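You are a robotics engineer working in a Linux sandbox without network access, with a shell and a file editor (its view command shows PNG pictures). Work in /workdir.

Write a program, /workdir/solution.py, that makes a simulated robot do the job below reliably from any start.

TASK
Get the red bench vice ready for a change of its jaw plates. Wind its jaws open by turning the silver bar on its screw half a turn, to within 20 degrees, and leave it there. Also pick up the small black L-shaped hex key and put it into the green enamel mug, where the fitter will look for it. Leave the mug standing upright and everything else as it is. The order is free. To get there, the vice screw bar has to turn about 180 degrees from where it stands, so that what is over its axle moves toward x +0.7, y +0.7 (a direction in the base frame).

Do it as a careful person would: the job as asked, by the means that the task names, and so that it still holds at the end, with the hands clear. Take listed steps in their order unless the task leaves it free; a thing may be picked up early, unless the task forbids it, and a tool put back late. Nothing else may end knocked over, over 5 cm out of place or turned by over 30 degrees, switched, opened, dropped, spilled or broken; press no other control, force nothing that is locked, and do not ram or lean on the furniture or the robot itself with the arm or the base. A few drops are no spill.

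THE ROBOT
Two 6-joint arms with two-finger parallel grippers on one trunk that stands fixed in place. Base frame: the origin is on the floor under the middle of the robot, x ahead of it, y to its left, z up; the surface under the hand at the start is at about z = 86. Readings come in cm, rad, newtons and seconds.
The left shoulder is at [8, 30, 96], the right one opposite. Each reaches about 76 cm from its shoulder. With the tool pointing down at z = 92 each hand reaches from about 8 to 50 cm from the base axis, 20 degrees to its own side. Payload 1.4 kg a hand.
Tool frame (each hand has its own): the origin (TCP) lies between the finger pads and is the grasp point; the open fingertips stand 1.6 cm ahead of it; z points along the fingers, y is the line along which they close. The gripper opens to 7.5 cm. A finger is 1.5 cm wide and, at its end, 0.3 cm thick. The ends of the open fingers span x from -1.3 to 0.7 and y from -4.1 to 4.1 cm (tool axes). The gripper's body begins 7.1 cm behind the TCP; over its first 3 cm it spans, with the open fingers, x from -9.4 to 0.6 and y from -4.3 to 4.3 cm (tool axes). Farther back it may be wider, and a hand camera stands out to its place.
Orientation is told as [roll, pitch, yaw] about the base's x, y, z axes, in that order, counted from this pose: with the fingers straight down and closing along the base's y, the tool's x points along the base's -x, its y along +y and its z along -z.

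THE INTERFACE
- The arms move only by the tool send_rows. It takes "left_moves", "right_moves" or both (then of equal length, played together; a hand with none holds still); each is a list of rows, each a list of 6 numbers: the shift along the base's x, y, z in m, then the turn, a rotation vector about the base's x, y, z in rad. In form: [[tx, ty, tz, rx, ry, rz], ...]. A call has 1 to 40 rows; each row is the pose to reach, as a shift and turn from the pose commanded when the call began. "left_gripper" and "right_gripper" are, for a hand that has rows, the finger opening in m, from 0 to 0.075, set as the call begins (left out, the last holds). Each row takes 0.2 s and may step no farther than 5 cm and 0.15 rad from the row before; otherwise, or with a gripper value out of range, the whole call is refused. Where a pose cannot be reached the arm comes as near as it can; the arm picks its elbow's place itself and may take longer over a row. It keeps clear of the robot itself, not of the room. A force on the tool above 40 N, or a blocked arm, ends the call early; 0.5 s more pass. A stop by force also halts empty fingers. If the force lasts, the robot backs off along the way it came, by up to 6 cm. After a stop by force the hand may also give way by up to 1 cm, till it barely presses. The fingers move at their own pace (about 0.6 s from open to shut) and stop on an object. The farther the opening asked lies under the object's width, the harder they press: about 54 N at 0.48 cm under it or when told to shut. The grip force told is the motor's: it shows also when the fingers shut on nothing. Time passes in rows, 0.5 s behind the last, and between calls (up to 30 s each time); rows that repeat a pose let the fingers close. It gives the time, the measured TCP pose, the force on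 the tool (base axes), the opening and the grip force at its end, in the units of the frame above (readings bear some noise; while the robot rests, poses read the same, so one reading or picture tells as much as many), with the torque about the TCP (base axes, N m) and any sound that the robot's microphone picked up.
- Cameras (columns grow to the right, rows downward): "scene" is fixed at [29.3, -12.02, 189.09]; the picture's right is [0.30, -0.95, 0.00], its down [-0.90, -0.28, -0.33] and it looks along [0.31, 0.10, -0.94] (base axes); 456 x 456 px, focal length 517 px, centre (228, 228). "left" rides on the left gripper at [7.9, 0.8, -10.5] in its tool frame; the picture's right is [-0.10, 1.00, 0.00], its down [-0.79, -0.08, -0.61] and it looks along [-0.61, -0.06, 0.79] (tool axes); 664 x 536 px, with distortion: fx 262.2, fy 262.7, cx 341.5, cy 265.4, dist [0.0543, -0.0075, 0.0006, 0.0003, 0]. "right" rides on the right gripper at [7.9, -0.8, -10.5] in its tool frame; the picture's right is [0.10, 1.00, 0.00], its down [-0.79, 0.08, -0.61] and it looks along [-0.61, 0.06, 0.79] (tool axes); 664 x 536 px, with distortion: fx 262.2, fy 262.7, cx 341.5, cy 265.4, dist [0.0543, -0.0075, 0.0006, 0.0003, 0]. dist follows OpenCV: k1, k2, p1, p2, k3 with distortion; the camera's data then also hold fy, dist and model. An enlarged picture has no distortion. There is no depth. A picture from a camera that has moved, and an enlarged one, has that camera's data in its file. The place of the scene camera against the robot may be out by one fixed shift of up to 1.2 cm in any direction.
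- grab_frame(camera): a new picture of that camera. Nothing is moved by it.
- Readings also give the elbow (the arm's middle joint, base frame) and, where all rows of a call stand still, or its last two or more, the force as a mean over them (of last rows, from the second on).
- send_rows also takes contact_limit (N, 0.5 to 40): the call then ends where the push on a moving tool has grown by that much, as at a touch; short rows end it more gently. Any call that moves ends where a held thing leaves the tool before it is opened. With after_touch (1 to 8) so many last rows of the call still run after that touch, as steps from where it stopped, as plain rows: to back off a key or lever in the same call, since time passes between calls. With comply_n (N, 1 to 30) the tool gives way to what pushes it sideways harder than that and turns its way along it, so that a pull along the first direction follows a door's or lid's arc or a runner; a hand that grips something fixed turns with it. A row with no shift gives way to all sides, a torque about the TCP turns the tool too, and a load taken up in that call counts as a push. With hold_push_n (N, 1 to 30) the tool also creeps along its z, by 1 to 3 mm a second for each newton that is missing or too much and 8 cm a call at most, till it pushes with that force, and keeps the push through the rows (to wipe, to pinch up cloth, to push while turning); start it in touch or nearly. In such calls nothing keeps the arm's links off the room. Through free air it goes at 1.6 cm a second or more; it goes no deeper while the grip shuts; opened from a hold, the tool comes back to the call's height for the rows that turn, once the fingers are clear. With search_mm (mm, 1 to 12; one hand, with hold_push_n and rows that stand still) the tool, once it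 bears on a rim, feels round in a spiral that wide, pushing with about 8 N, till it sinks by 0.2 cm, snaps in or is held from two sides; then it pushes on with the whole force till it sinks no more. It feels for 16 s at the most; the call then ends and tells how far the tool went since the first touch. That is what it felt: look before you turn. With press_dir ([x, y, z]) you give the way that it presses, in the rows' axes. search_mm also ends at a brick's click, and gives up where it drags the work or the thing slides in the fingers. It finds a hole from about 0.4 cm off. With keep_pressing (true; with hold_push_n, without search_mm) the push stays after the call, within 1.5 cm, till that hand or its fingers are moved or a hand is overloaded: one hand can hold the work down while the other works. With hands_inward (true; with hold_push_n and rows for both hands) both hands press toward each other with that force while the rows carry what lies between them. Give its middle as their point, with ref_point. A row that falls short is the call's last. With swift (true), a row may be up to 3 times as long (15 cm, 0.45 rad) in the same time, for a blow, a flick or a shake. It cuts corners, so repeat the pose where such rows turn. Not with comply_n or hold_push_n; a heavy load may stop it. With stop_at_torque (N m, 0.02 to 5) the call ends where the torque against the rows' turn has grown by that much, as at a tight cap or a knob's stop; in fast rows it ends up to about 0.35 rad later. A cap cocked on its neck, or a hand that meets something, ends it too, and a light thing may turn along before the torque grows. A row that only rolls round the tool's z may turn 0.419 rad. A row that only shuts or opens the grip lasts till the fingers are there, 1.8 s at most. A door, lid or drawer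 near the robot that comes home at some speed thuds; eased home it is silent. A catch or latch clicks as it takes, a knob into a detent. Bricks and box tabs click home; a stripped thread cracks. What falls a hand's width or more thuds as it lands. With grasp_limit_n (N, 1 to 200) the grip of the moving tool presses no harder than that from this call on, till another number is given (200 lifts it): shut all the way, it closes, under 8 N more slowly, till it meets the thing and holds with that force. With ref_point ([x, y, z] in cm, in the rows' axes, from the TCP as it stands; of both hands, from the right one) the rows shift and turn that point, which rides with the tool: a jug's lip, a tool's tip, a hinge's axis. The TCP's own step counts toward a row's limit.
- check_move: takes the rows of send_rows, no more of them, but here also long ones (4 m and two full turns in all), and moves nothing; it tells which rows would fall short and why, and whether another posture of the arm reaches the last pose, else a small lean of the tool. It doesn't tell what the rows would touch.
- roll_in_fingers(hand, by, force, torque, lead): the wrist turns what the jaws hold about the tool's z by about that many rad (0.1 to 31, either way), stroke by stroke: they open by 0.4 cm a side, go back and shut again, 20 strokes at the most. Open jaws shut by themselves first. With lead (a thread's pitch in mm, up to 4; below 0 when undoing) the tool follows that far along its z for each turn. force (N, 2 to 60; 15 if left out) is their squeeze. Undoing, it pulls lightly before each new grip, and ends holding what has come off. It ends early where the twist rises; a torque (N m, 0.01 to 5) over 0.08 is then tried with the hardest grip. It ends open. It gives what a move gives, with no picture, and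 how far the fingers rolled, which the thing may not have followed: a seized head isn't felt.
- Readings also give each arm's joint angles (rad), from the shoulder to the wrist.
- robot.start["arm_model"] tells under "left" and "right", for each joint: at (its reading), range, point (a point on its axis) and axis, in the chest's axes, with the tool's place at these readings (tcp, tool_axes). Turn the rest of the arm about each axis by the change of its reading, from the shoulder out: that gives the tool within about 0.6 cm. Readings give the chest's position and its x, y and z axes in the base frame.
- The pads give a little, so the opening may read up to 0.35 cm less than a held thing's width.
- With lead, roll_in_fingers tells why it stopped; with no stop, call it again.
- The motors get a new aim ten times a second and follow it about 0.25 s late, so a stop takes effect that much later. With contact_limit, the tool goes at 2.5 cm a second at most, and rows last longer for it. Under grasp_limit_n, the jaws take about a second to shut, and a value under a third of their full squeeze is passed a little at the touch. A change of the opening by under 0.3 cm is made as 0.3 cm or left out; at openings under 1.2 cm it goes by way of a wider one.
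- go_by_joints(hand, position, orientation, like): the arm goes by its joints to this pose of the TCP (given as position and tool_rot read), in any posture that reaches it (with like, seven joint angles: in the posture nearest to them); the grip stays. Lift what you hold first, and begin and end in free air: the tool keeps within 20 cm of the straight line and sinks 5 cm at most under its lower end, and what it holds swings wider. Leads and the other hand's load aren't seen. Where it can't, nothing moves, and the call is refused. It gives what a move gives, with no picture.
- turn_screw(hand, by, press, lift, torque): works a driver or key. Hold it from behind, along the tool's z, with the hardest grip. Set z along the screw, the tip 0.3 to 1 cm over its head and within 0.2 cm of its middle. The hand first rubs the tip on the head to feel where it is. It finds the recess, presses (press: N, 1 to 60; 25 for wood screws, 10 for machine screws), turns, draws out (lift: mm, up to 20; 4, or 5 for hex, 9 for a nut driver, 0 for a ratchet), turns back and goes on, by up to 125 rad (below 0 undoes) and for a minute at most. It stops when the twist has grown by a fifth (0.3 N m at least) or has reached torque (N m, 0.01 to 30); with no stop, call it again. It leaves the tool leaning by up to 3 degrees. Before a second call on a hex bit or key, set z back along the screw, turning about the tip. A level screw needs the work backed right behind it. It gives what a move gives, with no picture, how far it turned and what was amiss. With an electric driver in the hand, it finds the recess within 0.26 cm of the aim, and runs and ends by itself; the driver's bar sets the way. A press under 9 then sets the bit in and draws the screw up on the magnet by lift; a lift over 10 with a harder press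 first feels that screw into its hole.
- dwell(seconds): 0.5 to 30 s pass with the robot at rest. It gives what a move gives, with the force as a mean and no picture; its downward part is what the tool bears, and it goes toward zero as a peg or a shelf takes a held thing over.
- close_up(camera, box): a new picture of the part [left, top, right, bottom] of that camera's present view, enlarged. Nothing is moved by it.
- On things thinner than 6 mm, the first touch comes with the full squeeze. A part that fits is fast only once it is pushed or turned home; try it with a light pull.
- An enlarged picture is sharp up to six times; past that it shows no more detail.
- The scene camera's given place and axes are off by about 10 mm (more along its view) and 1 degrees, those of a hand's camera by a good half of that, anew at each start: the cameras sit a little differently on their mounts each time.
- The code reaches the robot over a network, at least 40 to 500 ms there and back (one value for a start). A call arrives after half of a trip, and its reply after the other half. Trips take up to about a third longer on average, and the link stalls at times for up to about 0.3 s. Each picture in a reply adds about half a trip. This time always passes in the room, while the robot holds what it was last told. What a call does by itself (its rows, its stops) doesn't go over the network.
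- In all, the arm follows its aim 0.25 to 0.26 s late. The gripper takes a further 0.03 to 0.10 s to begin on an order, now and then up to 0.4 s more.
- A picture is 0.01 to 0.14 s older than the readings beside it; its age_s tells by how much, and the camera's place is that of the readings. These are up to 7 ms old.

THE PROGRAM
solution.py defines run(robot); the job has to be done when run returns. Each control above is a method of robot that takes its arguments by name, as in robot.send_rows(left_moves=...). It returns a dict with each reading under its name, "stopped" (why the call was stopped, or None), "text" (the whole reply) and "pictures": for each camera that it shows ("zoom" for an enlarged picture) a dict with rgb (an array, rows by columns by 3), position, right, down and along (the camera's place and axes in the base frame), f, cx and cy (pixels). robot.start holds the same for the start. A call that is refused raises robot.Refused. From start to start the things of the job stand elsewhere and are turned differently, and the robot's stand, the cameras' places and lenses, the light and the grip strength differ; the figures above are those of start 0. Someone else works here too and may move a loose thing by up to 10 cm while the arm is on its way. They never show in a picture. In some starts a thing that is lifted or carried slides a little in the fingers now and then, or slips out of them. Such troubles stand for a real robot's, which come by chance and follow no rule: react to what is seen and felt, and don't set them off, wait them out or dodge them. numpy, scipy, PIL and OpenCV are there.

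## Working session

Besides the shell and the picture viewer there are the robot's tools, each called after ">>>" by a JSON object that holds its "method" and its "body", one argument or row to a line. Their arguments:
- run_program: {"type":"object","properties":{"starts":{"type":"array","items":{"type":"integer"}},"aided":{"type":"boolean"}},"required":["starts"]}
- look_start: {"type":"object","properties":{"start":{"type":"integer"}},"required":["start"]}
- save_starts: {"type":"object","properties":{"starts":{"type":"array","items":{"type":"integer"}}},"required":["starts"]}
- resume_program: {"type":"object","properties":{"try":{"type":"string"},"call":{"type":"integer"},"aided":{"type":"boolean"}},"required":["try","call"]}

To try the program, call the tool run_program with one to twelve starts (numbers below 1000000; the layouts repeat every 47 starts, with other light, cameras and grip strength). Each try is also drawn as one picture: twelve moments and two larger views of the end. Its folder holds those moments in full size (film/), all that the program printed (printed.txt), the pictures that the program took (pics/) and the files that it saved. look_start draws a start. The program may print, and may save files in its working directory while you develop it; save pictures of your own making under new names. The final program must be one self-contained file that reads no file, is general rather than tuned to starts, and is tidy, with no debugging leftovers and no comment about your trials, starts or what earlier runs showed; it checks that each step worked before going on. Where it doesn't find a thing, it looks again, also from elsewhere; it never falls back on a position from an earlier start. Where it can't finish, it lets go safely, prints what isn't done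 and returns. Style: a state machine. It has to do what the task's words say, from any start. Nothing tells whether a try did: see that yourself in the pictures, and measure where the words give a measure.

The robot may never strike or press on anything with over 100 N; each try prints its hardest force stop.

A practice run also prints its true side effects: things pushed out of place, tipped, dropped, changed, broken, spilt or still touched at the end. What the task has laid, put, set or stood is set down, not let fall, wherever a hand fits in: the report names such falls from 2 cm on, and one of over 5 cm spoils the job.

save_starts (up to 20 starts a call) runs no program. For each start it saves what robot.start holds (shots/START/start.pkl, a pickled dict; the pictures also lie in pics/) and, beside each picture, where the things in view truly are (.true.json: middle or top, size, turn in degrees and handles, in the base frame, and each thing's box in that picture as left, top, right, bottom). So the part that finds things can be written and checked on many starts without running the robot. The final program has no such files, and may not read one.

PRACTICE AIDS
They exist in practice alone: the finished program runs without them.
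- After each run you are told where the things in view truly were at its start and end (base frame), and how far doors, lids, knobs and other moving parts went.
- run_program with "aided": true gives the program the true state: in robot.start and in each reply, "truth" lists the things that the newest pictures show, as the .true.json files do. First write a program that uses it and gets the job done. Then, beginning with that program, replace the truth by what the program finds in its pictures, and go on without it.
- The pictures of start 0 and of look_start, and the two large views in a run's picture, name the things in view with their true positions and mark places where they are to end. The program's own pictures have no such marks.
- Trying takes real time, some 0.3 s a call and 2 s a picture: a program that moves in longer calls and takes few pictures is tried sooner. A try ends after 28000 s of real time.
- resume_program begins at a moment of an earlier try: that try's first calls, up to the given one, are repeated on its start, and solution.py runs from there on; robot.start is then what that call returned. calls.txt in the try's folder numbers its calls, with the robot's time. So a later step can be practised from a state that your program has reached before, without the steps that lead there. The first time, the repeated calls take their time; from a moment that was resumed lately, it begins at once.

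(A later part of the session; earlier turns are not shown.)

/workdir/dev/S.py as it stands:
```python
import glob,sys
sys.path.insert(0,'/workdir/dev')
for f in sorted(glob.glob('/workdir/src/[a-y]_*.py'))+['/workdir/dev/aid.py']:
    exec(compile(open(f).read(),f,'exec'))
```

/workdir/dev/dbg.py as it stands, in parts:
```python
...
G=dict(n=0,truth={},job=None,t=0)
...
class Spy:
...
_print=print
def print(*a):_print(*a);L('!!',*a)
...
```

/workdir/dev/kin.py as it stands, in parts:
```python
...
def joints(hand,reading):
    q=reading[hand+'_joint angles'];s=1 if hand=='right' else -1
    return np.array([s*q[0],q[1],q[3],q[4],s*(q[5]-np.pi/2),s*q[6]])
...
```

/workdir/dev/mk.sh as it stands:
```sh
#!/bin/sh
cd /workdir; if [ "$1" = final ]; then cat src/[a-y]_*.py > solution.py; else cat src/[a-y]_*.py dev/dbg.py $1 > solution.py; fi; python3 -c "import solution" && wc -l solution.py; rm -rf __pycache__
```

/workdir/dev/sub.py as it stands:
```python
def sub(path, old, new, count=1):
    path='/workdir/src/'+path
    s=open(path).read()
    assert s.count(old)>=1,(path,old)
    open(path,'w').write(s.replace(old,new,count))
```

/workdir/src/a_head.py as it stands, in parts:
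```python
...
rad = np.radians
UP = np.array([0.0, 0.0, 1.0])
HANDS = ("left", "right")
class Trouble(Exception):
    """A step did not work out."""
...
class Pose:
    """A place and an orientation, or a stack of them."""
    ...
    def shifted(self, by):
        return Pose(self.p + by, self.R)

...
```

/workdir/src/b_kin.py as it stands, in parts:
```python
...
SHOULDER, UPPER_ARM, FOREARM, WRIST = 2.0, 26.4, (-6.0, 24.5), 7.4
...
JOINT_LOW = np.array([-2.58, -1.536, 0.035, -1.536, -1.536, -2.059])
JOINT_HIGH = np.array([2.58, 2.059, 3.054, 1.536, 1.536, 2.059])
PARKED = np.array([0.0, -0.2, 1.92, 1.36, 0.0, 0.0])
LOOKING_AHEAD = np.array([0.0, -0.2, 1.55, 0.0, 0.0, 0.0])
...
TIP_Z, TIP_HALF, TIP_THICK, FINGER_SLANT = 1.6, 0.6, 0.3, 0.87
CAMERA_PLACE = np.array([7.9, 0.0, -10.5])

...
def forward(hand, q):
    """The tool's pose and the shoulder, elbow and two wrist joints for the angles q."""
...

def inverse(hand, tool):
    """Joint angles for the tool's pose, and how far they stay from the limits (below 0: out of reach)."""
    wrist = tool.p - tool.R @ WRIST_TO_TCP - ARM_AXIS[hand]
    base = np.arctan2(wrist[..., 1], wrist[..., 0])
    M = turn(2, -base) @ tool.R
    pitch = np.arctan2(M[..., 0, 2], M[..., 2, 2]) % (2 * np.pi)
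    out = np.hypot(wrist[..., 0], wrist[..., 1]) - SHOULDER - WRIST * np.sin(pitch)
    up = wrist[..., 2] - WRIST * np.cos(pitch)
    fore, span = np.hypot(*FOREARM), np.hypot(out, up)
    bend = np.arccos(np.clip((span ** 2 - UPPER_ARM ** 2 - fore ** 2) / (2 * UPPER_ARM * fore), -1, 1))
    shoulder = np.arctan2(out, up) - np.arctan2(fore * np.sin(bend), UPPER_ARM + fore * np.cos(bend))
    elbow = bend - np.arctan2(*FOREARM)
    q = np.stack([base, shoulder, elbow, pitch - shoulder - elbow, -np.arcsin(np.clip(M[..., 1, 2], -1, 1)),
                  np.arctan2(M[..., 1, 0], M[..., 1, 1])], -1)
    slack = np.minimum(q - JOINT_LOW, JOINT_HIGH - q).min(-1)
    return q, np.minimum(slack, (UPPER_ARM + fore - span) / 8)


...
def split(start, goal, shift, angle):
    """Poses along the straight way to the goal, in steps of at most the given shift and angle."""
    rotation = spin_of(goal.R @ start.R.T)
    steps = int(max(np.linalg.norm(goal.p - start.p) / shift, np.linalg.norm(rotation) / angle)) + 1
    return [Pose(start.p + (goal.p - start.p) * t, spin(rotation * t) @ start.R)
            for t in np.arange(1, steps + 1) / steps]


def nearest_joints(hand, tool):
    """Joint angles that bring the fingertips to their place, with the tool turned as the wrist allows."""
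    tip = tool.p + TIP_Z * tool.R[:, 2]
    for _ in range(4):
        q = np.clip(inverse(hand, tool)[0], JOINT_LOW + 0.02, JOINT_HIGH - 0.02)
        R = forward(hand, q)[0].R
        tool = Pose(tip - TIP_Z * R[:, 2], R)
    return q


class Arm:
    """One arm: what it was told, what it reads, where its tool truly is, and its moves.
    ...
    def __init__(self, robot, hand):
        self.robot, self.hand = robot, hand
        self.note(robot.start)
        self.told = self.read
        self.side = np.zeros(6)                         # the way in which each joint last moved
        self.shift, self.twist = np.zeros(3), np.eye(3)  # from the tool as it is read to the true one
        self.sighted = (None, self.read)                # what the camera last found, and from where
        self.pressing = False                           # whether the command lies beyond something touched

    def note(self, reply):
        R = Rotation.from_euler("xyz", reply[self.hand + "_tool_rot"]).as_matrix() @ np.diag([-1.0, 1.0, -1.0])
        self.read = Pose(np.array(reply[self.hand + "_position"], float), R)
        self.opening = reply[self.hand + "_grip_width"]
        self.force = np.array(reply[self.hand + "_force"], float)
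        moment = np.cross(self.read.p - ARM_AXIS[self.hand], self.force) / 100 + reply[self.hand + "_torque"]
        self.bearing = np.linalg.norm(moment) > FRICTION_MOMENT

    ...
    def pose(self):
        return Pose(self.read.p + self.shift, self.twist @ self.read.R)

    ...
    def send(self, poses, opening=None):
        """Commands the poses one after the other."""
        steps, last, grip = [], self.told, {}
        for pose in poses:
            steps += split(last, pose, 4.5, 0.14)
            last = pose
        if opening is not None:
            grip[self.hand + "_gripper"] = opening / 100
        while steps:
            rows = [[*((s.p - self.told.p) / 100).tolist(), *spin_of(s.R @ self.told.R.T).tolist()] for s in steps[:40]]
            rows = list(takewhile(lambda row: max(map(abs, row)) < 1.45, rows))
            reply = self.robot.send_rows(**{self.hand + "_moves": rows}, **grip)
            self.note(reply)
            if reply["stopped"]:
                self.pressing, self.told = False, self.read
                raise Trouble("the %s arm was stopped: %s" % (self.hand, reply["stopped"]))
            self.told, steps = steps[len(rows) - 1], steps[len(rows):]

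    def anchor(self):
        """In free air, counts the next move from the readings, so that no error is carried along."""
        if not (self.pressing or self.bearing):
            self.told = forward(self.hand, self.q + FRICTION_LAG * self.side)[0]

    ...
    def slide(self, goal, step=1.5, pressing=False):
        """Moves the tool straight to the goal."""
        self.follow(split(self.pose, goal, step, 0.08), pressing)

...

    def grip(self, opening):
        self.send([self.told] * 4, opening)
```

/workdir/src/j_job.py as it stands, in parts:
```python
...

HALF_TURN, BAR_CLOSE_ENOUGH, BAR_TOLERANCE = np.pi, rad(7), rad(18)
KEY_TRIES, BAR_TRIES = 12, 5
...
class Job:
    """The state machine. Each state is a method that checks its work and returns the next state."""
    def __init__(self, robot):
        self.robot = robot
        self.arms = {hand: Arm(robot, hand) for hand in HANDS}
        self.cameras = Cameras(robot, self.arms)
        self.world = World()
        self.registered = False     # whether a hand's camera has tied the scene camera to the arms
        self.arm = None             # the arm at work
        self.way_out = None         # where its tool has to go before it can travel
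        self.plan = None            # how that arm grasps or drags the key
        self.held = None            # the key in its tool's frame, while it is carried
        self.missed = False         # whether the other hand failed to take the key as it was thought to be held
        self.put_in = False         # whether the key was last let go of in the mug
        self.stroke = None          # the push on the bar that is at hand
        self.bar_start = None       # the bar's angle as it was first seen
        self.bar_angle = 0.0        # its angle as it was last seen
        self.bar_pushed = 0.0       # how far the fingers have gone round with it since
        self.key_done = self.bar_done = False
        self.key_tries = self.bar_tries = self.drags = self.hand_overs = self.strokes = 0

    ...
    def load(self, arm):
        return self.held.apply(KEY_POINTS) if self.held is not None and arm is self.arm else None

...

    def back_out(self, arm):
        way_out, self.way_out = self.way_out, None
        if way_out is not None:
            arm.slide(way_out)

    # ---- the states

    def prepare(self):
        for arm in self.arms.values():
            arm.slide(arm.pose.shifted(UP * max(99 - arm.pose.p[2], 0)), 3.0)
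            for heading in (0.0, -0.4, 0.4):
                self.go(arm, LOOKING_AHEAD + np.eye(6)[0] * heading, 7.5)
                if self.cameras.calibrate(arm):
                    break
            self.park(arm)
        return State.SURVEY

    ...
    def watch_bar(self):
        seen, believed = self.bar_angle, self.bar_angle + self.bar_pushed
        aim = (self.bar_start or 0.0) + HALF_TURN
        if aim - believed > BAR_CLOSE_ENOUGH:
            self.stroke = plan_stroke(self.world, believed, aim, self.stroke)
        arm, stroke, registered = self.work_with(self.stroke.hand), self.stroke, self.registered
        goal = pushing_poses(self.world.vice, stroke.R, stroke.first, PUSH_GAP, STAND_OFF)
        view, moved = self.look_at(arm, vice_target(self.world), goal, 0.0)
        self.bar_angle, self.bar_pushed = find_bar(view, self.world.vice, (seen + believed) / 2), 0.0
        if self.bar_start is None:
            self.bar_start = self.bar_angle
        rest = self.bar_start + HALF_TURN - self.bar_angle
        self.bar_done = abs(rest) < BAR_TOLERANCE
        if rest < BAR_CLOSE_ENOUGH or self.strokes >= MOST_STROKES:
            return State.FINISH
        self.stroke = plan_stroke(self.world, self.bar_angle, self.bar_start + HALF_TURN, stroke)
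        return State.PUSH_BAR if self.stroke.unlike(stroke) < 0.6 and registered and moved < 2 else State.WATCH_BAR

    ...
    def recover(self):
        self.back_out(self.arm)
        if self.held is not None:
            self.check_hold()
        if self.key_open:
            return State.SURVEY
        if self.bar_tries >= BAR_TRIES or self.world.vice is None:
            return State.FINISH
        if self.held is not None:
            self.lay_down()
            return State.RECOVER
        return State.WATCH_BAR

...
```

```bash
cd /workdir && sed -n '/WATCH_BAR/,$p' runs/026_start109/log.txt | cut -c1-170; n=$(grep -m1 WATCH_BAR runs/026_start109/log.txt | awk '{print $4}'); awk -v n=$n '$1>=n' runs/026_start109/moves.txt | cut -c1-130
```

```text
WATCH_BAR t128 call 61
   fit 17 sight q [0.75 0.53] sh [0.91 1.  ] s 0.65 d [-1.51  0.59 -0.18] [2.2 0.2 2.4] prior 1.0
   bar 18 exp 0 got 0.5 true None
   arm r shift [ 0.    0.   -0.78] twist [-6.1  3.6  2. ] scene [-2.34  1.1   0.  ] w 0.00 cpu 1
PUSH_BAR t140 call 65
   fit 19 sight q [0.72 0.58 0.66] sh [0.9 1.  1. ] s 0.66 d [ 0.09  0.16 -0.16] [-0.4 -0.5 -0. ] prior 1.0
   fit 20 sight q [0.87 0.59 0.53] sh [0.86 1.   0.66] s 0.64 d [-0.32  0.3   0.27] [ 0.9  1.9 -0.3] prior 1.0
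!! PUSH_BAR: the right arm was stopped: stopped in row 9 (right hand): the arm was blocked; the commanded pose is now the measured one
   arm r shift [ 0.25 -0.47 -0.87] twist [-6.7  2.2  2.3] scene [-2.34  1.1   0.  ] w 0.00 cpu 2
RECOVER t166 call 77
   arm r shift [ 0.25 -0.47 -0.87] twist [-6.7  2.2  2.3] scene [-2.34  1.1   0.  ] w 0.00 cpu 0
WATCH_BAR t167 call 78
!! WATCH_BAR: the right arm was held up on its way
   arm r shift [ 0.25 -0.47 -0.87] twist [-6.7  2.2  2.3] scene [-2.34  1.1   0.  ] w 0.00 cpu 0
RECOVER t168 call 79
   arm r shift [ 0.25 -0.47 -0.87] twist [-6.7  2.2  2.3] scene [-2.34  1.1   0.  ] w 0.00 cpu 0
WATCH_BAR t168 call 79
   fit 21 sight q [0.73 0.42] sh [0.98 1.  ] s 0.65 d [ 0.08 -0.42 -0.04] [-0.6 -1.3  0.6] prior 1.0
   bar 22 exp 1 got -1.0 true None
   arm r shift [ 0.    0.   -0.82] twist [-6.1  3.5  1.7] scene [-2.52  1.14  0.  ] w 0.00 cpu 1
PUSH_BAR t173 call 82
   fit 23 sight q [0.74 0.56 0.65] sh [0.97 1.   0.92] s 0.66 d [0.24 0.   0.05] [ 0.1  0.3 -0.1] prior 1.0
   fit 24 sight q [0.85 0.75 0.71] sh [0.83 1.   0.71] s 0.71 d [-0.19  0.22 -0.36] [-0.   1.3  0.1] prior 1.0
   arm r shift [-0.06 -0.22 -0.51] twist [-6.2  1.8  1.7] scene [-2.52  1.14  0.  ] w 0.00 cpu 2
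WATCH_BAR t203 call 97
   fit 25 sight q [0.75 0.38] sh [0.7 1. ] s 0.57 d [-0.08 -0.48  0.64] [-0.4  0.8  0.4] prior 1.0
   bar 26 exp 37 got 73.0 true None
   arm r shift [ 0.    0.   -1.14] twist [-5.7  1.1  1.2] scene [-2.55  0.88  0.  ] w 0.00 cpu 1
PUSH_BAR t209 call 101
   fit 27 sight q [0.75 0.43 0.72] sh [0.71 1.   0.83] s 0.61 d [ 0.08  0.05 -0.12] [ 0.2 -0.4 -0.1] prior 1.0
   fit 28 sight q [0.76 0.46 0.58] sh [0.53 1.   0.62] s 0.50 d [ 0.08 -0.22  0.05] [0.3 0.6 0.5] prior 0.4
   arm r shift [-0.16  0.18 -1.07] twist [-6.3  0.9  0.8] scene [-2.55  0.88  0.  ] w 0.00 cpu 2
WATCH_BAR t234 call 114
   fit 29 sight q [0.71 0.41] sh [0.96 1.  ] s 0.62 d [ 0.07 -0.14  0.02] [-1.1 -1.7 -1.1] prior 1.0
   bar 30 exp 127 got 177.1 true None
   arm r shift [ 0.    0.   -1.08] twist [-5.2  2.5  1.9] scene [-2.32  0.57  0.  ] w 0.00 cpu 1
FINISH t237 call 117
!! Done: the key is in the mug and the bar has turned 177 degrees.
   arm r shift [ 0.    0.   -1.08] twist [-5.2  2.5  1.9] scene [-2.32  0.57  0.  ] w 0.00 cpu 0
62 t133 l rows 4 last [-1.62  7.38  0.01] pos [23.67 37.54 99.94] F [ 0.2 -0.2  0.3] w 7.50 
63 t138 r rows 20 last [16.71 40.64  3.19] pos [ 41.71  10.7  102.71] F [-0.1 -0.7  1.2] w 0.00 
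68 t146 l rows 4 last [-4.3   6.19  0.01] pos [19.28 43.8  99.83] F [3.1 3.8 1.5] w 7.50 
69 t152 r rows 23 last [-1.98  6.49 -7.06] pos [39.7  18.27 97.44] F [-2.3 12.5  3.4] w 0.00 
72 t156 r rows 3 last [-0.15  0.16  0.68] pos [39.69 18.34 96.07] F [-2.7 11.3  3.1] w 0.00 
73 t158 r rows 5 last [ 5.7  -0.02 -0.96] pos [45.22 18.36 95.25] F [-1.6 -6.1 -1.8] w 0.00 
74 t160 r rows 3 last [-0.05 -1.01 -0.73] pos [45.23 18.36 95.26] F [-1.9 -7.4 -2.2] w 0.00 
75 t161 r rows 3 last [-0.06 -1.01 -0.74] pos [45.23 18.36 95.26] F [-1.9 -7.5 -2.4] w 0.00 
76 t163 r rows 3 last [-0.06 -1.01 -0.74] pos [45.23 18.36 95.26] F [-1.4 -7.4 -2.6] w 0.00 
77 t166 r rows 9 last [-0.09 -2.23 -7.67] pos [46.04 18.78 94.54] F [-1.8 -5.  -1.9] w 0.00 stopped in row 9 (right hand): the arm
78 t167 r rows 6 last [-6.99 -1.92  2.95] pos [45.89 18.87 94.04] F [-0.6 -7.5 -3.3] w 0.00 
79 t168 r rows 13 last [ 1.15 -4.92  5.29] pos [46.07 18.86 93.54] F [-1.  -5.3 -3.1] w 0.00 
80 t172 r rows 12 last [-5.41 -7.19  8.58] pos [ 41.05  11.53 103.29] F [1.8 3.7 2.4] w 0.00 
85 t182 r rows 17 last [-1.02  5.25 -7.95] pos [39.73 16.87 95.63] F [-2.2 -6.5  1.5] w 0.00 
88 t186 r rows 2 last [-0.35  0.59 -0.78] pos [39.59 17.27 94.96] F [-1.8 -8.   0.6] w 0.00 
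89 t188 r rows 2 last [ 0.22 -0.65  1.38] pos [39.73 17.12 95.03] F [ 1.9  4.7 -0.6] w 0.00 
90 t189 r rows 2 last [-0.33  0.16  0.29] pos [39.57 17.14 95.33] F [ 1.1  4.8 -1.4] w 0.00 
91 t191 r rows 5 last [ 6.26  0.03 -1.92] pos [45.3 17.1 94.7] F [-3.  -6.1  1.1] w 0.00 
92 t192 r rows 2 last [-0.01 -0.04 -0.51] pos [45.33 17.2  94.37] F [0.1 0.9 0.3] w 0.00 
93 t195 r rows 9 last [-0.12 -1.37 -6.67] pos [45.3  16.6  89.29] F [-0.7  1.   3.8] w 0.00 
94 t198 r rows 9 last [ 0.07 -2.93 -1.05] pos [45.25 13.95 86.47] F [ 1.8  5.9 -1.3] w 0.00 
95 t199 r rows 4 last [-0.01 -0.69 -0.2 ] pos [45.24 13.26 86.16] F [ 2.1  5.7 -1.8] w 0.00 
96 t200 r rows 2 last [-0.37  2.24 -0.34] pos [45.45 14.12 86.05] F [-1.9 -5.7  3.1] w 0.00 
97 t203 r rows 6 last [-5.87  0.88  2.07] pos [39.49 15.23 86.74] F [ 3.1  4.  -2. ] w 0.00 
98 t207 r rows 14 last [-0.9  -1.58  4.03] pos [38.49 13.19 90.61] F [ 0.5 -0.4 -1.9] w 0.00 
99 t208 r rows 1 last [-0.05  0.13  0.33] pos [38.48 13.28 90.9 ] F [-0.6 -2.  -1.1] w 0.00 
104 t215 r rows 2 last [ 1.13  1.48 -3.23] pos [39.31 15.05 89.16] F [ -3.3 -11.    2.6] w 0.00 
107 t219 r rows 2 last [ 0.25 -0.46 -1.32] pos [39.58 14.95 88.22] F [-1.  -3.3  2. ] w 0.00 
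108 t221 r rows 6 last [ 5.79  0.16 -1.66] pos [45.26 14.85 86.1 ] F [-3.3 -4.8  1.9] w 0.00 
109 t224 r rows 9 last [-0.08 -6.37  0.1 ] pos [45.03  9.43 84.81] F [ 2.1  5.  -3.2] w 0.00 
110 t227 r rows 9 last [-0.04 -3.32  2.39] pos [44.94  5.95 86.67] F [ 0.1  1.6 -1.7] w 0.00 
111 t229 r rows 9 last [ 0.12 -0.91  4.15] pos [44.83  4.36 89.71] F [-1.9 -0.9 -4.6] w 0.00 
112 t231 r rows 4 last [-0.13  0.13  0.71] pos [44.81  4.28 90.34] F [-0.9  0.5 -4. ] w 0.00 
113 t232 r rows 2 last [-0.18 -0.4  -4.39] pos [45.07  4.57 89.3 ] F [0.3 0.9 2.8] w 0.00 
114 t234 r rows 5 last [-5.72 -0.24  2.43] pos [39.69  4.02 90.54] F [ 2.2  2.8 -2.4] w 0.00 
115 t236 r rows 3 last [0.07 0.27 1.78] pos [39.5   3.86 92.24] F [ 0.2 -0.5 -2. ] w 0.00 
118 t241 l rows 8 last [  5.75 -13.6    0.  ] pos [24.81 30.24 99.69] F [-2.3  0.3 -1.4] w 7.50 
119 t246 r rows 19 last [ -8.36 -32.87   8.52] pos [ 31.39 -28.69 101.4 ] F [2.8 3.6 3.9] w 0.00 
120 t248 r rows 6 last [-6.17 -1.27 -1.38] pos [ 25.03 -30.12 100.11] F [-1.9 -0.6 -1.7] w 0.00 
```

```bash
cd /workdir && sed -n '/WATCH_BAR/,$p' runs/026_start113/log.txt | cut -c1-170; n=$(grep -m1 WATCH_BAR runs/026_start113/log.txt | awk '{print $4}'); awk -v n=$n '$1>=n' runs/026_start113/moves.txt | cut -c1-130
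```

```text
WATCH_BAR t99 call 60
   fit 18 sight q [0.56 0.53] sh [0.6 1. ] s 0.44 d [ 0.05 -1.16  0.49] [ 2.5 -2.2 -0.5] prior 1.0
   bar 19 exp 0 got 2.6 true None
   arm r shift [ 0.    0.   -0.54] twist [-2.5  2.2  0.5] scene [-3.31 -1.45  0.  ] w 0.00 cpu 1
PUSH_BAR t109 call 63
   fit 20 sight q [0.58 0.49 0.68] sh [0.62 1.   1.  ] s 0.54 d [-0.05 -0.17 -0.12] [ 0.6 -0.6 -0. ] prior 1.0
   fit 21 sight q [0.45 0.56 0.75] sh [0.46 1.   0.76] s 0.45 d [-0.1   0.36 -0.53] [ 1.2  0.3 -0.4] prior 0.5
   arm r shift [ 0.15 -0.17  0.12] twist [-4.3  2.5  0.9] scene [-3.31 -1.45  0.  ] w 0.00 cpu 3
WATCH_BAR t136 call 76
   fit 22 sight q [0.61 0.58] sh [1. 1.] s 0.60 d [ 0.14 -0.32  0.55] [-1.5 -1.1  1.4] prior 1.0
   bar 23 exp 41 got 78.7 true None
   arm r shift [ 0.    0.   -0.42] twist [-2.8  3.6 -0.4] scene [-3.31 -1.61  0.  ] w 0.00 cpu 1
PUSH_BAR t145 call 80
   fit 24 sight q [0.6  0.38 0.65] sh [1. 1. 1.] s 0.58 d [ 0.06 -0.33 -0.18] [ 0.8 -0.5  0.8] prior 1.0
   fit 25 sight q [0.62 0.69 0.63] sh [0.87 1.   0.74] s 0.56 d [ 0.65  0.29 -0.87] [ 4.6  0.4 -0. ] prior 0.9
   arm r shift [-0.71  0.11  0.65] twist [-8.2  3.7 -1.4] scene [-3.31 -1.61  0.  ] w 0.00 cpu 2
WATCH_BAR t169 call 92
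   fit 26 sight q [0.55 0.56] sh [1. 1.] s 0.53 d [0.48 0.59 0.3 ] [-5.5  1.3  0.9] prior 1.0
   bar 27 exp 132 got 197.3 true None
   arm r shift [0.   0.   0.28] twist [-2.7  2.6 -2.1] scene [-2.12 -1.17  0.  ] w 0.00 cpu 1
FINISH t172 call 95
!! Done: the key is in the mug and the bar has turned 195 degrees.
   arm r shift [0.   0.   0.28] twist [-2.7  2.6 -2.1] scene [-2.12 -1.17  0.  ] w 0.00 cpu 0
61 t108 r rows 31 last [28.01 11.35 -8.45] pos [ 53.07 -18.57  92.4 ] F [ 1.7 -2.7  1.8] w 0.00 
66 t119 r rows 22 last [ 2.   -0.82 -1.88] pos [ 54.93 -19.39  90.05] F [-8.1  3.3  2.6] w 0.00 
69 t123 r rows 2 last [-0.14  0.58 -0.05] pos [ 54.89 -19.    89.22] F [ 7.6 -3.8 -3.4] w 0.00 
70 t125 r rows 2 last [ 0.4  -0.59  0.78] pos [ 55.14 -19.28  89.89] F [-1.9  0.9 -1.5] w 0.00 
71 t127 r rows 6 last [ 0.46  6.29 -3.93] pos [ 55.91 -13.22  87.61] F [ 0.6 -0.7  1.9] w 0.00 
72 t129 r rows 9 last [-1.1  -0.65  7.26] pos [ 54.99 -13.86  92.11] F [ 8. -1. -3.] w 0.00 
73 t132 r rows 9 last [-3.26  0.01  2.28] pos [ 52.19 -14.    95.12] F [ 7.1 -0.7 -3.4] w 0.00 
74 t133 r rows 3 last [-0.61  0.    0.14] pos [ 51.54 -14.01  95.38] F [ 3.6  0.4 -1.6] w 0.00 
75 t134 r rows 2 last [ 2.19  0.11 -1.19] pos [ 53.02 -13.9   95.34] F [-5.4  1.5  2.5] w 0.00 
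76 t136 r rows 5 last [-0.56 -5.35  2.45] pos [ 52.28 -18.84  97.77] F [-4.4  2.8  1.6] w 0.00 
77 t141 r rows 17 last [-13.37   2.69  21.29] pos [ 39.36 -16.41 118.63] F [ 2.5 -1.1  0.2] w 0.00 
78 t143 r rows 9 last [  5.97  -0.21 -16.39] pos [ 44.83 -16.65 102.6 ] F [-2.9  0.   0.4] w 0.00 
83 t152 r rows 13 last [ 8.14 -2.9  -3.61] pos [ 53.12 -19.41  99.23] F [ 0.1 -0.8  3.3] w 0.00 
86 t156 r rows 3 last [ 0.56  0.06 -1.5 ] pos [ 53.71 -19.2   97.74] F [ 0.  -0.3  0.7] w 0.00 
87 t158 r rows 5 last [ 0.78  5.95 -1.01] pos [ 54.52 -13.52  95.83] F [ 5.  -1.7 -1. ] w 0.00 
88 t160 r rows 9 last [-6.35 -0.13  0.08] pos [ 48.98 -13.7   96.31] F [ 8.  -1.9  0.3] w 0.00 
89 t163 r rows 9 last [-3.04 -0.02 -2.99] pos [ 45.99 -13.78  94.12] F [ 3.7 -1.2  1. ] w 0.00 
90 t166 r rows 8 last [-0.91 -0.01 -4.17] pos [ 45.05 -13.8   90.68] F [ 0.9 -0.4  3.4] w 0.00 
91 t167 r rows 2 last [0.36 0.01 3.23] pos [ 44.17 -13.53  91.73] F [ 1.1  1.6 -2. ] w 0.00 
92 t169 r rows 6 last [-0.95 -6.09  2.22] pos [ 43.27 -19.61  94.62] F [-3.4  2.4 -0.2] w 0.00 
93 t170 r rows 3 last [-0.18  0.43  7.22] pos [ 43.26 -19.24 102.14] F [-1.6  1.8 -1.3] w 0.00 
96 t176 r rows 13 last [-18.37 -10.73  -1.83] pos [ 25.1  -29.93 100.07] F [ 4.6 -1.2  3. ] w 0.00 
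```

```bash
cd /workdir/dev && cat > z15.py <<'E'
from S import *
import pickle
mv=pickle.load(open('../runs/%s/mv.pkl'%sys.argv[1],'rb'))
for n,k,r,s in mv:
    if int(sys.argv[2])<=n<=int(sys.argv[3]):
        h='left' if 'left_moves' in k else 'right'
        R=Rotation.from_euler("xyz", r[h+"_tool_rot"]).as_matrix() @ np.diag([-1.0, 1.0, -1.0])
        q,sl=inverse(h,Pose(np.array(r[h+'_position']),R))
        print(n,h[0],'q',q,'slack %.2f'%sl,'raw',np.array(r[h+'_joint angles']),'elb',np.array(r[h+'_elbow']),'T',np.array(r[h+'_torque']))
E
python3 z15.py 026_start109 62 93; grep -n "^ *7[3-9]" ../runs/026_start109/calls.txt | cut -c1-300
```

```text
62 l q [ 0.4  -0.2   1.92  1.35 -0.    0.01] slack 0.18 raw [-0.4  -0.2   0.    1.92  1.35  1.57 -0.01] elb [  3.11  28.79 121.91] T [ 0.09  0.   -0.03]
63 r q [ 1.12  1.06  0.38  1.19  1.07 -0.02] slack 0.02 raw [ 1.12  1.05  0.    0.39  1.19  2.64 -0.02] elb [ 16.81  -7.5  109.11] T [0.   0.1  0.06]
68 l q [ 0.8  -0.19  1.92  1.36 -0.    0.  ] slack 0.18 raw [-0.8  -0.19  0.    1.92  1.36  1.58 -0.01] elb [  3.9   27.8  121.89] T [-0.01 -0.04 -0.11]
69 r q [1.23 1.2  0.44 0.77 1.32 0.23] slack 0.03 raw [1.23 1.39 0.   0.06 0.96 2.89 0.23] elb [ 15.31  -3.57 100.79] T [-0.01  0.08  0.06]
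72 r q [1.23 1.24 0.43 0.77 1.32 0.23] slack 0.03 raw [1.23 1.42 0.   0.05 0.97 2.89 0.23] elb [15.29 -3.5  99.99] T [-0.03 -0.01 -0.06]
73 r q [1.14 1.25 0.47 0.48 1.22 0.01] slack 0.04 raw [1.14 1.48 0.   0.01 0.71 2.79 0.01] elb [17.7 -4.3 98.5] T [-0.09 -0.01 -0.1 ]
74 r q [1.14 1.26 0.46 0.48 1.22 0.01] slack 0.04 raw [1.14 1.48 0.   0.01 0.71 2.79 0.01] elb [17.8  -4.31 98.5 ] T [-0.04 -0.05 -0.05]
75 r q [1.14 1.26 0.46 0.48 1.22 0.01] slack 0.04 raw [1.14 1.48 0.   0.01 0.71 2.79 0.01] elb [17.8  -4.31 98.5 ] T [-0.05 -0.04 -0.05]
76 r q [1.14 1.26 0.46 0.48 1.22 0.01] slack 0.04 raw [1.14 1.48 0.   0.01 0.71 2.79 0.01] elb [17.8  -4.31 98.5 ] T [-0.08  0.   -0.02]
77 r q [ 1.13  1.27  0.47  0.42  1.19 -0.01] slack 0.04 raw [ 1.13  1.49  0.    0.01  0.66  2.76 -0.01] elb [18.11 -4.41 98.08] T [-0.05 -0.01  0.05]
78 r q [ 1.13  1.28  0.46  0.43  1.19 -0.01] slack 0.04 raw [ 1.13  1.49  0.    0.03  0.65  2.76 -0.01] elb [18.   -4.3  98.09] T [0.01 0.03 0.02]
79 r q [ 1.13  1.32  0.4   0.46  1.19 -0.01] slack 0.02 raw [ 1.13  1.48  0.    0.07  0.63  2.76 -0.01] elb [18.  -4.4 98.5] T [-0.08  0.    0.  ]
80 r q [ 1.14  0.98  0.52  1.07  1.08 -0.03] slack 0.06 raw [ 1.14  0.97  0.    0.53  1.07  2.65 -0.03] elb [ 15.91  -8.32 110.81] T [-0.07  0.02 -0.01]
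85 r q [ 1.23  0.86  1.32 -0.23  1.22 -0.19] slack 0.32 raw [ 1.23  0.86  0.    1.32 -0.23  2.79 -0.18] elb [ 13.49  -9.32 113.19] T [-0.04  0.05  0.02]
88 r q [ 1.23  0.88  1.28 -0.16  1.21 -0.13] slack 0.33 raw [ 1.23  0.88  0.    1.28 -0.15  2.78 -0.13] elb [ 13.51  -8.99 112.78] T [-0.02 -0.01 -0.01]
89 r q [ 1.22  0.88  1.28 -0.16  1.21 -0.13] slack 0.33 raw [ 1.23  0.88  0.    1.28 -0.15  2.78 -0.13] elb [ 13.6   -9.01 112.89] T [ 0.04 -0.01  0.08]
90 r q [ 1.23  0.87  1.29 -0.16  1.21 -0.13] slack 0.32 raw [ 1.23  0.87  0.    1.29 -0.16  2.78 -0.13] elb [ 13.51  -9.11 113.  ] T [ 0.01 -0.02  0.06]
91 r q [ 1.13  0.97  1.15 -0.23  1.13 -0.23] slack 0.41 raw [ 1.13  0.97  0.    1.15 -0.23  2.7  -0.23] elb [ 16.21  -8.52 110.89] T [ 0.06 -0.01 -0.04]
92 r q [ 1.13  0.98  1.15 -0.23  1.12 -0.23] slack 0.42 raw [ 1.13  0.98  0.    1.15 -0.23  2.69 -0.23] elb [ 16.22  -8.4  110.8 ] T [ 0.    0.   -0.03]
93 r q [ 1.12  1.04  1.26 -0.44  1.11 -0.24] slack 0.42 raw [ 1.13  1.04  0.    1.26 -0.44  2.68 -0.24] elb [ 16.7   -7.59 109.32] T [-0.02  0.   -0.06]
73:73 158.2 s send_rows
74:74 159.7 s send_rows
75:75 161.2 s send_rows
76:76 162.7 s send_rows
77:77 165.8 s send_rows
78:78 166.9 s send_rows
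79:79 168.3 s send_rows
```

View /workdir/runs/026_start109/film.png

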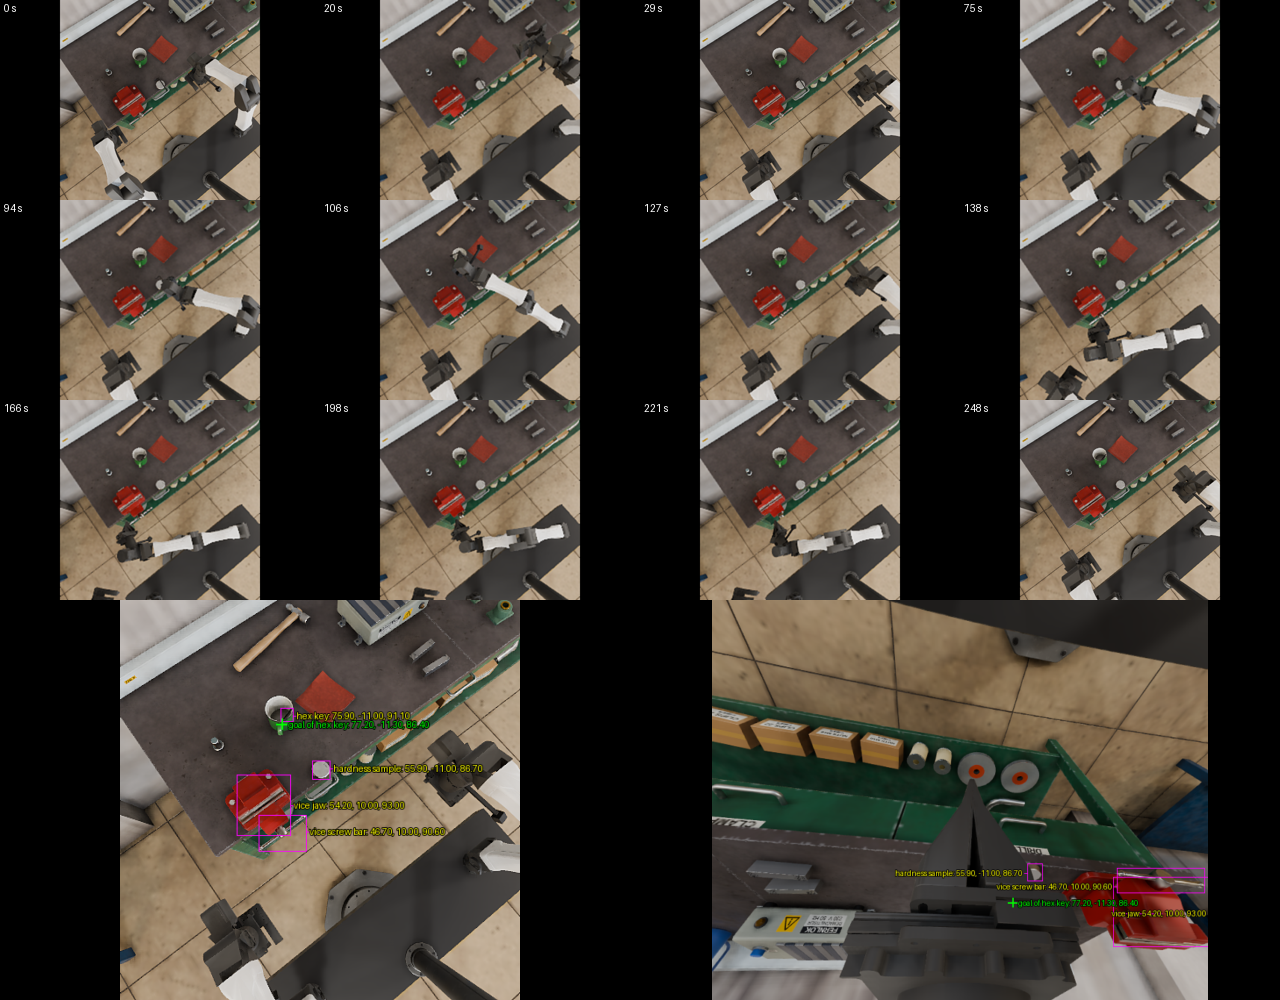

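```bash
cd /workdir/dev && cat > _e.py <<'E'
from sub import sub
import re
sub('b_kin.py','''def inverse(hand, tool):
''','''def inverse(hand, tool, least_bend=0.0):
''')
sub('b_kin.py','''(2 * UPPER_ARM * fore), -1, 1))''','''(2 * UPPER_ARM * fore), -1, np.cos(least_bend)))''')
sub('b_kin.py','''    elbow = bend - np.arctan2(*FOREARM)
''','''    elbow = bend + STRAIGHT_ELBOW
''')
sub('b_kin.py','''(UPPER_ARM + fore - span) / 8)''','''(UPPER_ARM + fore - 0.15 - span) / 8)''')
sub('b_kin.py','''PARKED = ''','''STRAIGHT_ELBOW = -np.arctan2(*FOREARM)
LEAST_BEND = 0.27           # an elbow that is straighter than this may snap through and lock
PARKED = ''')
sub('b_kin.py','''        q = np.clip(inverse(hand, tool)[0], JOINT_LOW''','''        q = np.clip(inverse(hand, tool, LEAST_BEND)[0], JOINT_LOW''')
sub('b_kin.py','''        self.opening = reply[self.hand + "_grip_width"]
''','''        self.opening = reply[self.hand + "_grip_width"]
        self.bend = reply[self.hand + "_joint angles"][3] - STRAIGHT_ELBOW
''')
sub('b_kin.py','''# whether the command lies beyond something touched
''','''# whether the command lies beyond something touched
        self.way_out = None                             # where the tool has to go before it can travel
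''')
sub('b_kin.py','''            if reply["stopped"]:
                self.pressing, self.told = False, self.read
                raise Trouble("the %s arm was stopped: %s" % (self.hand, reply["stopped"]))
''','''            if reply["stopped"] or self.bend < -0.15:
                self.pressing, self.told = False, self.read
                raise Trouble("the %s arm was stopped: %s" % (self.hand, reply["stopped"] or "its elbow locked"))
''')
sub('b_kin.py','''    def anchor(self):
        """In free air, counts the next move from the readings, so that no error is carried along."""
''','''    def ease_elbow(self):
        """Bends an elbow that has come too straight, by the joints."""
        goal = forward(self.hand, inverse(self.hand, self.read, LEAST_BEND + 0.05)[0])[0]
        angles = Rotation.from_matrix(goal.R @ TOOL_DOWN).as_euler("xyz")
        self.note(self.robot.go_by_joints(hand=self.hand, position=goal.p.tolist(), orientation=angles.tolist()))
        self.told = self.read

    def anchor(self):
        """In free air, counts the next move from the readings, so that no error is carried along."""
        if self.bend < LEAST_BEND - 0.1 and not self.pressing:
            self.ease_elbow()
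''')
sub('b_kin.py','''.as_matrix() @ np.diag([-1.0, 1.0, -1.0])''','''.as_matrix() @ TOOL_DOWN''')
sub('b_kin.py','''CAMERA_PLACE = ''','''TOOL_DOWN = np.diag([-1.0, 1.0, -1.0])
CAMERA_PLACE = ''')
sub('b_kin.py','''    def grip(self, opening):
''','''    def back_out(self):
        if self.way_out is not None:
            self.slide(self.way_out)
        self.way_out = None

    def grip(self, opening):
''')
s=open('/workdir/src/j_job.py').read()
s=s.replace('''        self.way_out = None         # where its tool has to go before it can travel\n''','')
s=s.replace('''    def back_out(self, arm):
        way_out, self.way_out = self.way_out, None
        if way_out is not None:
            arm.slide(way_out)

''','')
s=s.replace('''        self.back_out(self.arm)
''','''        for arm in self.arms.values():
            try:
                arm.back_out()
            finally:
                arm.way_out = None
''')
s=re.sub(r'self\.back_out\((\w+)\)',r'\1.back_out()',s).replace('self.way_out','arm.way_out')
s=s.replace('HALF_TURN, BAR_CLOSE_ENOUGH, BAR_TOLERANCE = np.pi, rad(7), rad(18)','# The pushes aim a little short of the half turn, since they only go one way.\nBAR_AIM, BAR_CLOSE_ENOUGH, BAR_TOLERANCE = rad(177), rad(6), rad(19)')
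s=s.replace('''        self.bar_done = abs(rest) < BAR_TOLERANCE''','''        self.bar_done = abs(self.bar_angle - self.bar_start - np.pi) < BAR_TOLERANCE''').replace('HALF_TURN','BAR_AIM')
open('/workdir/src/j_job.py','w').write(s)
E
python3 _e.py; cd ..; grep -n "way_out\|back_out" src/j_job.py; cat > dev/exp3.py <<'E'
def run(robot):
    job=Job.__new__(Job);robot=Spy(robot);job.arms={h:Arm(robot,h) for h in HANDS};G['job']=job
    a=job.arms['right'];_print(a.bend,a.read.p,a.q)
    a.ease_elbow();_print(a.bend,a.read.p,a.q,G['reply']['text'][:200])
    a.slide(a.pose.shifted(np.array([-6,0,0.])));_print(a.bend,a.read.p,a.q)
E
dev/mk.sh dev/exp3.py
```

```text
139:        arm.way_out = plan.tool.shifted(plan.away)
260:        arm.way_out = goal.shifted(4 * UP)
315:            arm.way_out = arm.pose.shifted(self.plan.away)
316:        arm.back_out()
330:        arm.way_out = arm.way_out.shifted(1.5 * UP)
331:        arm.back_out()
371:            taker.back_out()
377:        taker.back_out()
387:        arm.way_out = placing.above
396:        arm.back_out()
427:        arm.way_out, self.bar_done = outside, False
442:            arm.way_out = pushing_poses(vice, stroke.R, reached, PUSH_GAP, STAND_OFF)
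445:        arm.back_out()
451:                arm.back_out()
453:                arm.way_out = None
2065 solution.py
```

>>> {"method": "resume_program", "body": {
  "try": "026_start109",
  "call": 76
}}

```text
start 109: the program crashed; ended at 168 s after 3 calls; force stops 0; side effects: none; picture: runs/027_start109/film.png
truly, at the start (base frame, cm): vice screw bar middle [47.0, 10.0, 90.6], turned to 0.0 degrees (shut 0.0, open 200.0); hex key middle [55.9, -10.9, 87.0], turned -6.0 degrees; mug top [77.2, -11.3, 86.4], turned 145.0 degrees; hardness sample middle [55.9, -11.0, 86.7], turned 0.0 degrees; vice jaw middle [54.5, 10.0, 93.0], slid to 0.0 (shut 0.0, open 8.0); shop rag middle [74.5, -27.0, 86.3], its own corners [[69.0, -35.4, 86.1], [69.6, -35.4, 86.3], [69.6, -35.1, 86.4], [69.1, -34.7, 86.6]], 27% lying open; swarf-coated parallel middle [61.5, -63.0, 87.2], turned -94.0 degrees; drills drawer middle [71.8, -10.0, 73.1], slid to 0.0 (shut 0.0, open 41.6); enamel mug middle [76.0, -10.4, 90.0], turned 145.0 degrees; swarf-coated parallel middle [68.5, -63.0, 87.2], turned -86.0 degrees
truly, at the end (base frame, cm): vice screw bar middle [47.0, 10.0, 90.6], turned to 0.0 degrees (shut 0.0, open 200.0); hex key middle [75.9, -11.0, 91.1], turned 57.0 degrees; mug top [77.2, -11.3, 86.4], turned 144.0 degrees; vice jaw middle [54.5, 10.0, 93.0], slid to 0.0 (shut 0.0, open 8.0); hardness sample middle [55.9, -11.0, 86.7], turned 0.0 degrees; hardened punch middle [81.9, 10.0, 88.5], turned 0.0 degrees
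truly, parts that move: vice screw bar turns from 0 (shut) to 200 (open) degrees: 0 at the start, 0 to 0 on the way, 0 at the end; vice jaw slides from 0 (shut) to 80 (open) mm: 0 at the start, 0 to 0 on the way, 0 at the end; drills drawer slides from 0 (shut) to 416 (open) mm: 0 at the start, 0 to 0 on the way, 0 at the end
-0.23317100786017309 [45.24 18.36 95.27] [1.14 1.25 0.46 0.48 1.22 0.01]
-0.1961710078601731 [45.35 17.95 93.56] [1.14 1.28 0.45 0.52 1.21 0.03] t: 164.5
left_position: [19.26, 43.8, 99.81]
left_tool_rot: [0.005, -0.06, 0.797]
left_force: [2.2, 1.8, 1.4]
left_torque: [0.04, -0.02, -0.05]
left_grip_width: 7.5
left_grasp_force: 0.0
left_joint an
Traceback (most recent call last):
  File "solution.py", line 2065, in run
    a.slide(a.pose.shifted(np.array([-6,0,0.])));_print(a.bend,a.read.p,a.q)
    ~~~~~~~^^^^^^^^^^^^^^^^^^^^^^^^^^^^^^^^^^^^^
  File "solution.py", line 291, in slide
    self.follow(split(self.pose, goal, step, 0.08), pressing)
    ~~~~~~~~~~~^^^^^^^^^^^^^^^^^^^^^^^^^^^^^^^^^^^^^^^^^^^^^^
  File "solution.py", line 286, in follow
    self.send(poses + poses[-1:])
    ~~~~~~~~~^^^^^^^^^^^^^^^^^^^^
  File "solution.py", line 259, in send
    raise Trouble("the %s arm was stopped: %s" % (self.hand, reply["stopped"] or "its elbow locked"))
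<run_path>.Trouble: the right arm was stopped: its elbow locked
```

```bash
cd /workdir/dev && cat > _e.py <<'E'
from sub import sub
sub('b_kin.py','''        self.bend = reply[self.hand + "_joint angles"][3] - STRAIGHT_ELBOW
''','''        self.joints = np.array(reply[self.hand + "_joint angles"], float)
        self.bend = self.joints[3] - STRAIGHT_ELBOW
''')
sub('b_kin.py','''        self.note(self.robot.go_by_joints(hand=self.hand, position=goal.p.tolist(), orientation=angles.tolist()))
''','''        like = self.joints + (LEAST_BEND + 0.1 - self.bend) * np.array([0, -0.5, 0, 1, -0.5, 0, 0])
        self.note(self.robot.go_by_joints(hand=self.hand, position=goal.p.tolist(), orientation=angles.tolist(),
                                          like=like.tolist()))
''')
sub('b_kin.py','''inverse(self.hand, self.read, LEAST_BEND + 0.05)''','''inverse(self.hand, self.read.shifted(UP), LEAST_BEND + 0.1)''')
E
python3 _e.py; cd ..; sed -i "s/\['text'\]\[:200\]/['text'][-150:]/" dev/exp3.py; dev/mk.sh dev/exp3.py
```

```text
2068 solution.py
```

>>> {"method": "resume_program", "body": {
  "try": "026_start109",
  "call": 76
}}

```text
start 109: the program crashed; ended at 168 s after 3 calls; force stops 0; side effects: none; picture: runs/028_start109/film.png
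truly, at the start (base frame, cm): vice screw bar middle [47.0, 10.0, 90.6], turned to 0.0 degrees (shut 0.0, open 200.0); hex key middle [55.9, -10.9, 87.0], turned -6.0 degrees; mug top [77.2, -11.3, 86.4], turned 145.0 degrees; hardness sample middle [55.9, -11.0, 86.7], turned 0.0 degrees; vice jaw middle [54.5, 10.0, 93.0], slid to 0.0 (shut 0.0, open 8.0); shop rag middle [74.5, -27.0, 86.3], its own corners [[69.0, -35.4, 86.1], [69.6, -35.4, 86.3], [69.6, -35.1, 86.4], [69.1, -34.7, 86.6]], 27% lying open; swarf-coated parallel middle [61.5, -63.0, 87.2], turned -94.0 degrees; drills drawer middle [71.8, -10.0, 73.1], slid to 0.0 (shut 0.0, open 41.6); enamel mug middle [76.0, -10.4, 90.0], turned 145.0 degrees; swarf-coated parallel middle [68.5, -63.0, 87.2], turned -86.0 degrees
truly, at the end (base frame, cm): vice screw bar middle [47.0, 10.0, 90.6], turned to 0.0 degrees (shut 0.0, open 200.0); hex key middle [75.9, -11.0, 91.1], turned 57.0 degrees; mug top [77.2, -11.3, 86.4], turned 144.0 degrees; vice jaw middle [54.5, 10.0, 93.0], slid to 0.0 (shut 0.0, open 8.0); hardness sample middle [55.9, -11.0, 86.7], turned 0.0 degrees; hardened punch middle [81.9, 10.0, 88.5], turned 0.0 degrees
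truly, parts that move: vice screw bar turns from 0 (shut) to 200 (open) degrees: 0 at the start, 0 to 0 on the way, 0 at the end; vice jaw slides from 0 (shut) to 80 (open) mm: 0 at the start, 0 to 0 on the way, 0 at the end; drills drawer slides from 0 (shut) to 416 (open) mm: 0 at the start, 0 to 0 on the way, 0 at the end
-0.23317100786017309 [45.24 18.36 95.27] [1.14 1.25 0.46 0.48 1.22 0.01]
-0.19817100786017308 [45.12 17.66 94.18] [1.14 1.28 0.43 0.57 1.22 0.05] , 2.786, 0.049]
right_elbow: [17.89, -4.29, 98.72]
chest position: [0.02, 0.01, 96.01]
chest axes: [[1.0, 0.0, 0.0], [0.0, 1.0, 0.0], [0.0, 0.0, 1.0]]
Traceback (most recent call last):
  File "solution.py", line 2068, in run
    a.slide(a.pose.shifted(np.array([-6,0,0.])));_print(a.bend,a.read.p,a.q)
    ~~~~~~~^^^^^^^^^^^^^^^^^^^^^^^^^^^^^^^^^^^^^
  File "solution.py", line 294, in slide
    self.follow(split(self.pose, goal, step, 0.08), pressing)
    ~~~~~~~~~~~^^^^^^^^^^^^^^^^^^^^^^^^^^^^^^^^^^^^^^^^^^^^^^
  File "solution.py", line 289, in follow
    self.send(poses + poses[-1:])
    ~~~~~~~~~^^^^^^^^^^^^^^^^^^^^
  File "solution.py", line 260, in send
    raise Trouble("the %s arm was stopped: %s" % (self.hand, reply["stopped"] or "its elbow locked"))
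<run_path>.Trouble: the right arm was stopped: its elbow locked
```

```bash
cd /workdir && cat > dev/exp3.py <<'E'
def run(robot):
    job=Job.__new__(Job);robot=Spy(robot);job.arms={h:Arm(robot,h) for h in HANDS};G['job']=job
    a=job.arms['right'];_print(a.bend,a.read.p,a.q,a.joints)
    for b in (0.45,0.55,0.7):
        goal = forward(a.hand, inverse(a.hand, a.read.shifted(UP), b)[0])[0]
        angles = Rotation.from_matrix(goal.R @ TOOL_DOWN).as_euler("xyz")
        like = a.joints + (b - a.bend) * np.array([0, -0.5, 0, 1, -0.5, 0, 0])
        try:
            r=robot.go_by_joints(hand=a.hand, position=goal.p.tolist(), orientation=angles.tolist(),like=like.tolist());a.note(r)
            _print(b,goal.p,like,'->',a.bend,a.read.p,a.joints,r['t'],r['stopped'],[l for l in r['text'].split('\n') if not l.startswith(('left','right','chest','t:'))])
        except robot.Refused as e:_print(b,e)
        if a.bend>0.2:break
E
dev/mk.sh dev/exp3.py
```

```text
2075 solution.py
```

>>> {"method": "resume_program", "body": {
  "try": "026_start109",
  "call": 76
}}

```text
start 109: the program ran to its end; ended at 167 s after 3 calls; force stops 0; side effects: none; picture: runs/029_start109/film.png
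truly, at the start (base frame, cm): vice screw bar middle [47.0, 10.0, 90.6], turned to 0.0 degrees (shut 0.0, open 200.0); hex key middle [55.9, -10.9, 87.0], turned -6.0 degrees; mug top [77.2, -11.3, 86.4], turned 145.0 degrees; hardness sample middle [55.9, -11.0, 86.7], turned 0.0 degrees; vice jaw middle [54.5, 10.0, 93.0], slid to 0.0 (shut 0.0, open 8.0); shop rag middle [74.5, -27.0, 86.3], its own corners [[69.0, -35.4, 86.1], [69.6, -35.4, 86.3], [69.6, -35.1, 86.4], [69.1, -34.7, 86.6]], 27% lying open; swarf-coated parallel middle [61.5, -63.0, 87.2], turned -94.0 degrees; drills drawer middle [71.8, -10.0, 73.1], slid to 0.0 (shut 0.0, open 41.6); enamel mug middle [76.0, -10.4, 90.0], turned 145.0 degrees; swarf-coated parallel middle [68.5, -63.0, 87.2], turned -86.0 degrees
truly, at the end (base frame, cm): vice screw bar middle [47.0, 10.0, 90.6], turned to 0.0 degrees (shut 0.0, open 200.0); hex key middle [75.9, -11.0, 91.1], turned 57.0 degrees; mug top [77.2, -11.3, 86.4], turned 144.0 degrees; vice jaw middle [54.5, 10.0, 93.0], slid to 0.0 (shut 0.0, open 8.0); hardness sample middle [55.9, -11.0, 86.7], turned 0.0 degrees; hardened punch middle [81.9, 10.0, 88.5], turned 0.0 degrees; drills drawer middle [71.8, -10.0, 73.1], slid to 0.0 (shut 0.0, open 41.6); enamel mug middle [76.0, -10.4, 90.0], turned 144.0 degrees
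truly, parts that move: vice screw bar turns from 0 (shut) to 200 (open) degrees: 0 at the start, 0 to 0 on the way, 0 at the end; vice jaw slides from 0 (shut) to 80 (open) mm: 0 at the start, 0 to 0 on the way, 0 at the end; drills drawer slides from 0 (shut) to 416 (open) mm: 0 at the start, 0 to 0 on the way, 0 at the end
-0.23317100786017309 [45.24 18.36 95.27] [1.14 1.25 0.46 0.48 1.22 0.01] [1.14 1.48 0.   0.01 0.71 2.79 0.01]
0.45 [44.76 17.3  96.  ] [1.14 1.14 0.   0.69 0.37 2.79 0.01] -> -0.1931710078601731 [45.14 17.31 94.28] [1.13 1.46 0.   0.05 0.8  2.79 0.07] 164.4 None []
0.55 [44.34 15.6  94.85] [1.13 1.09 0.   0.79 0.42 2.79 0.07] -> -0.20217100786017309 [44.41 15.94 93.48] [1.13 1.46 0.   0.04 0.94 2.79 0.17] 165.6 None []
0.7 [43.15 13.24 93.78] [1.13 1.01 0.   0.94 0.49 2.79 0.17] -> -0.20217100786017309 [43.31 13.96 92.39] [1.13 1.45 0.   0.04 1.13 2.79 0.32] 166.7 None []
```

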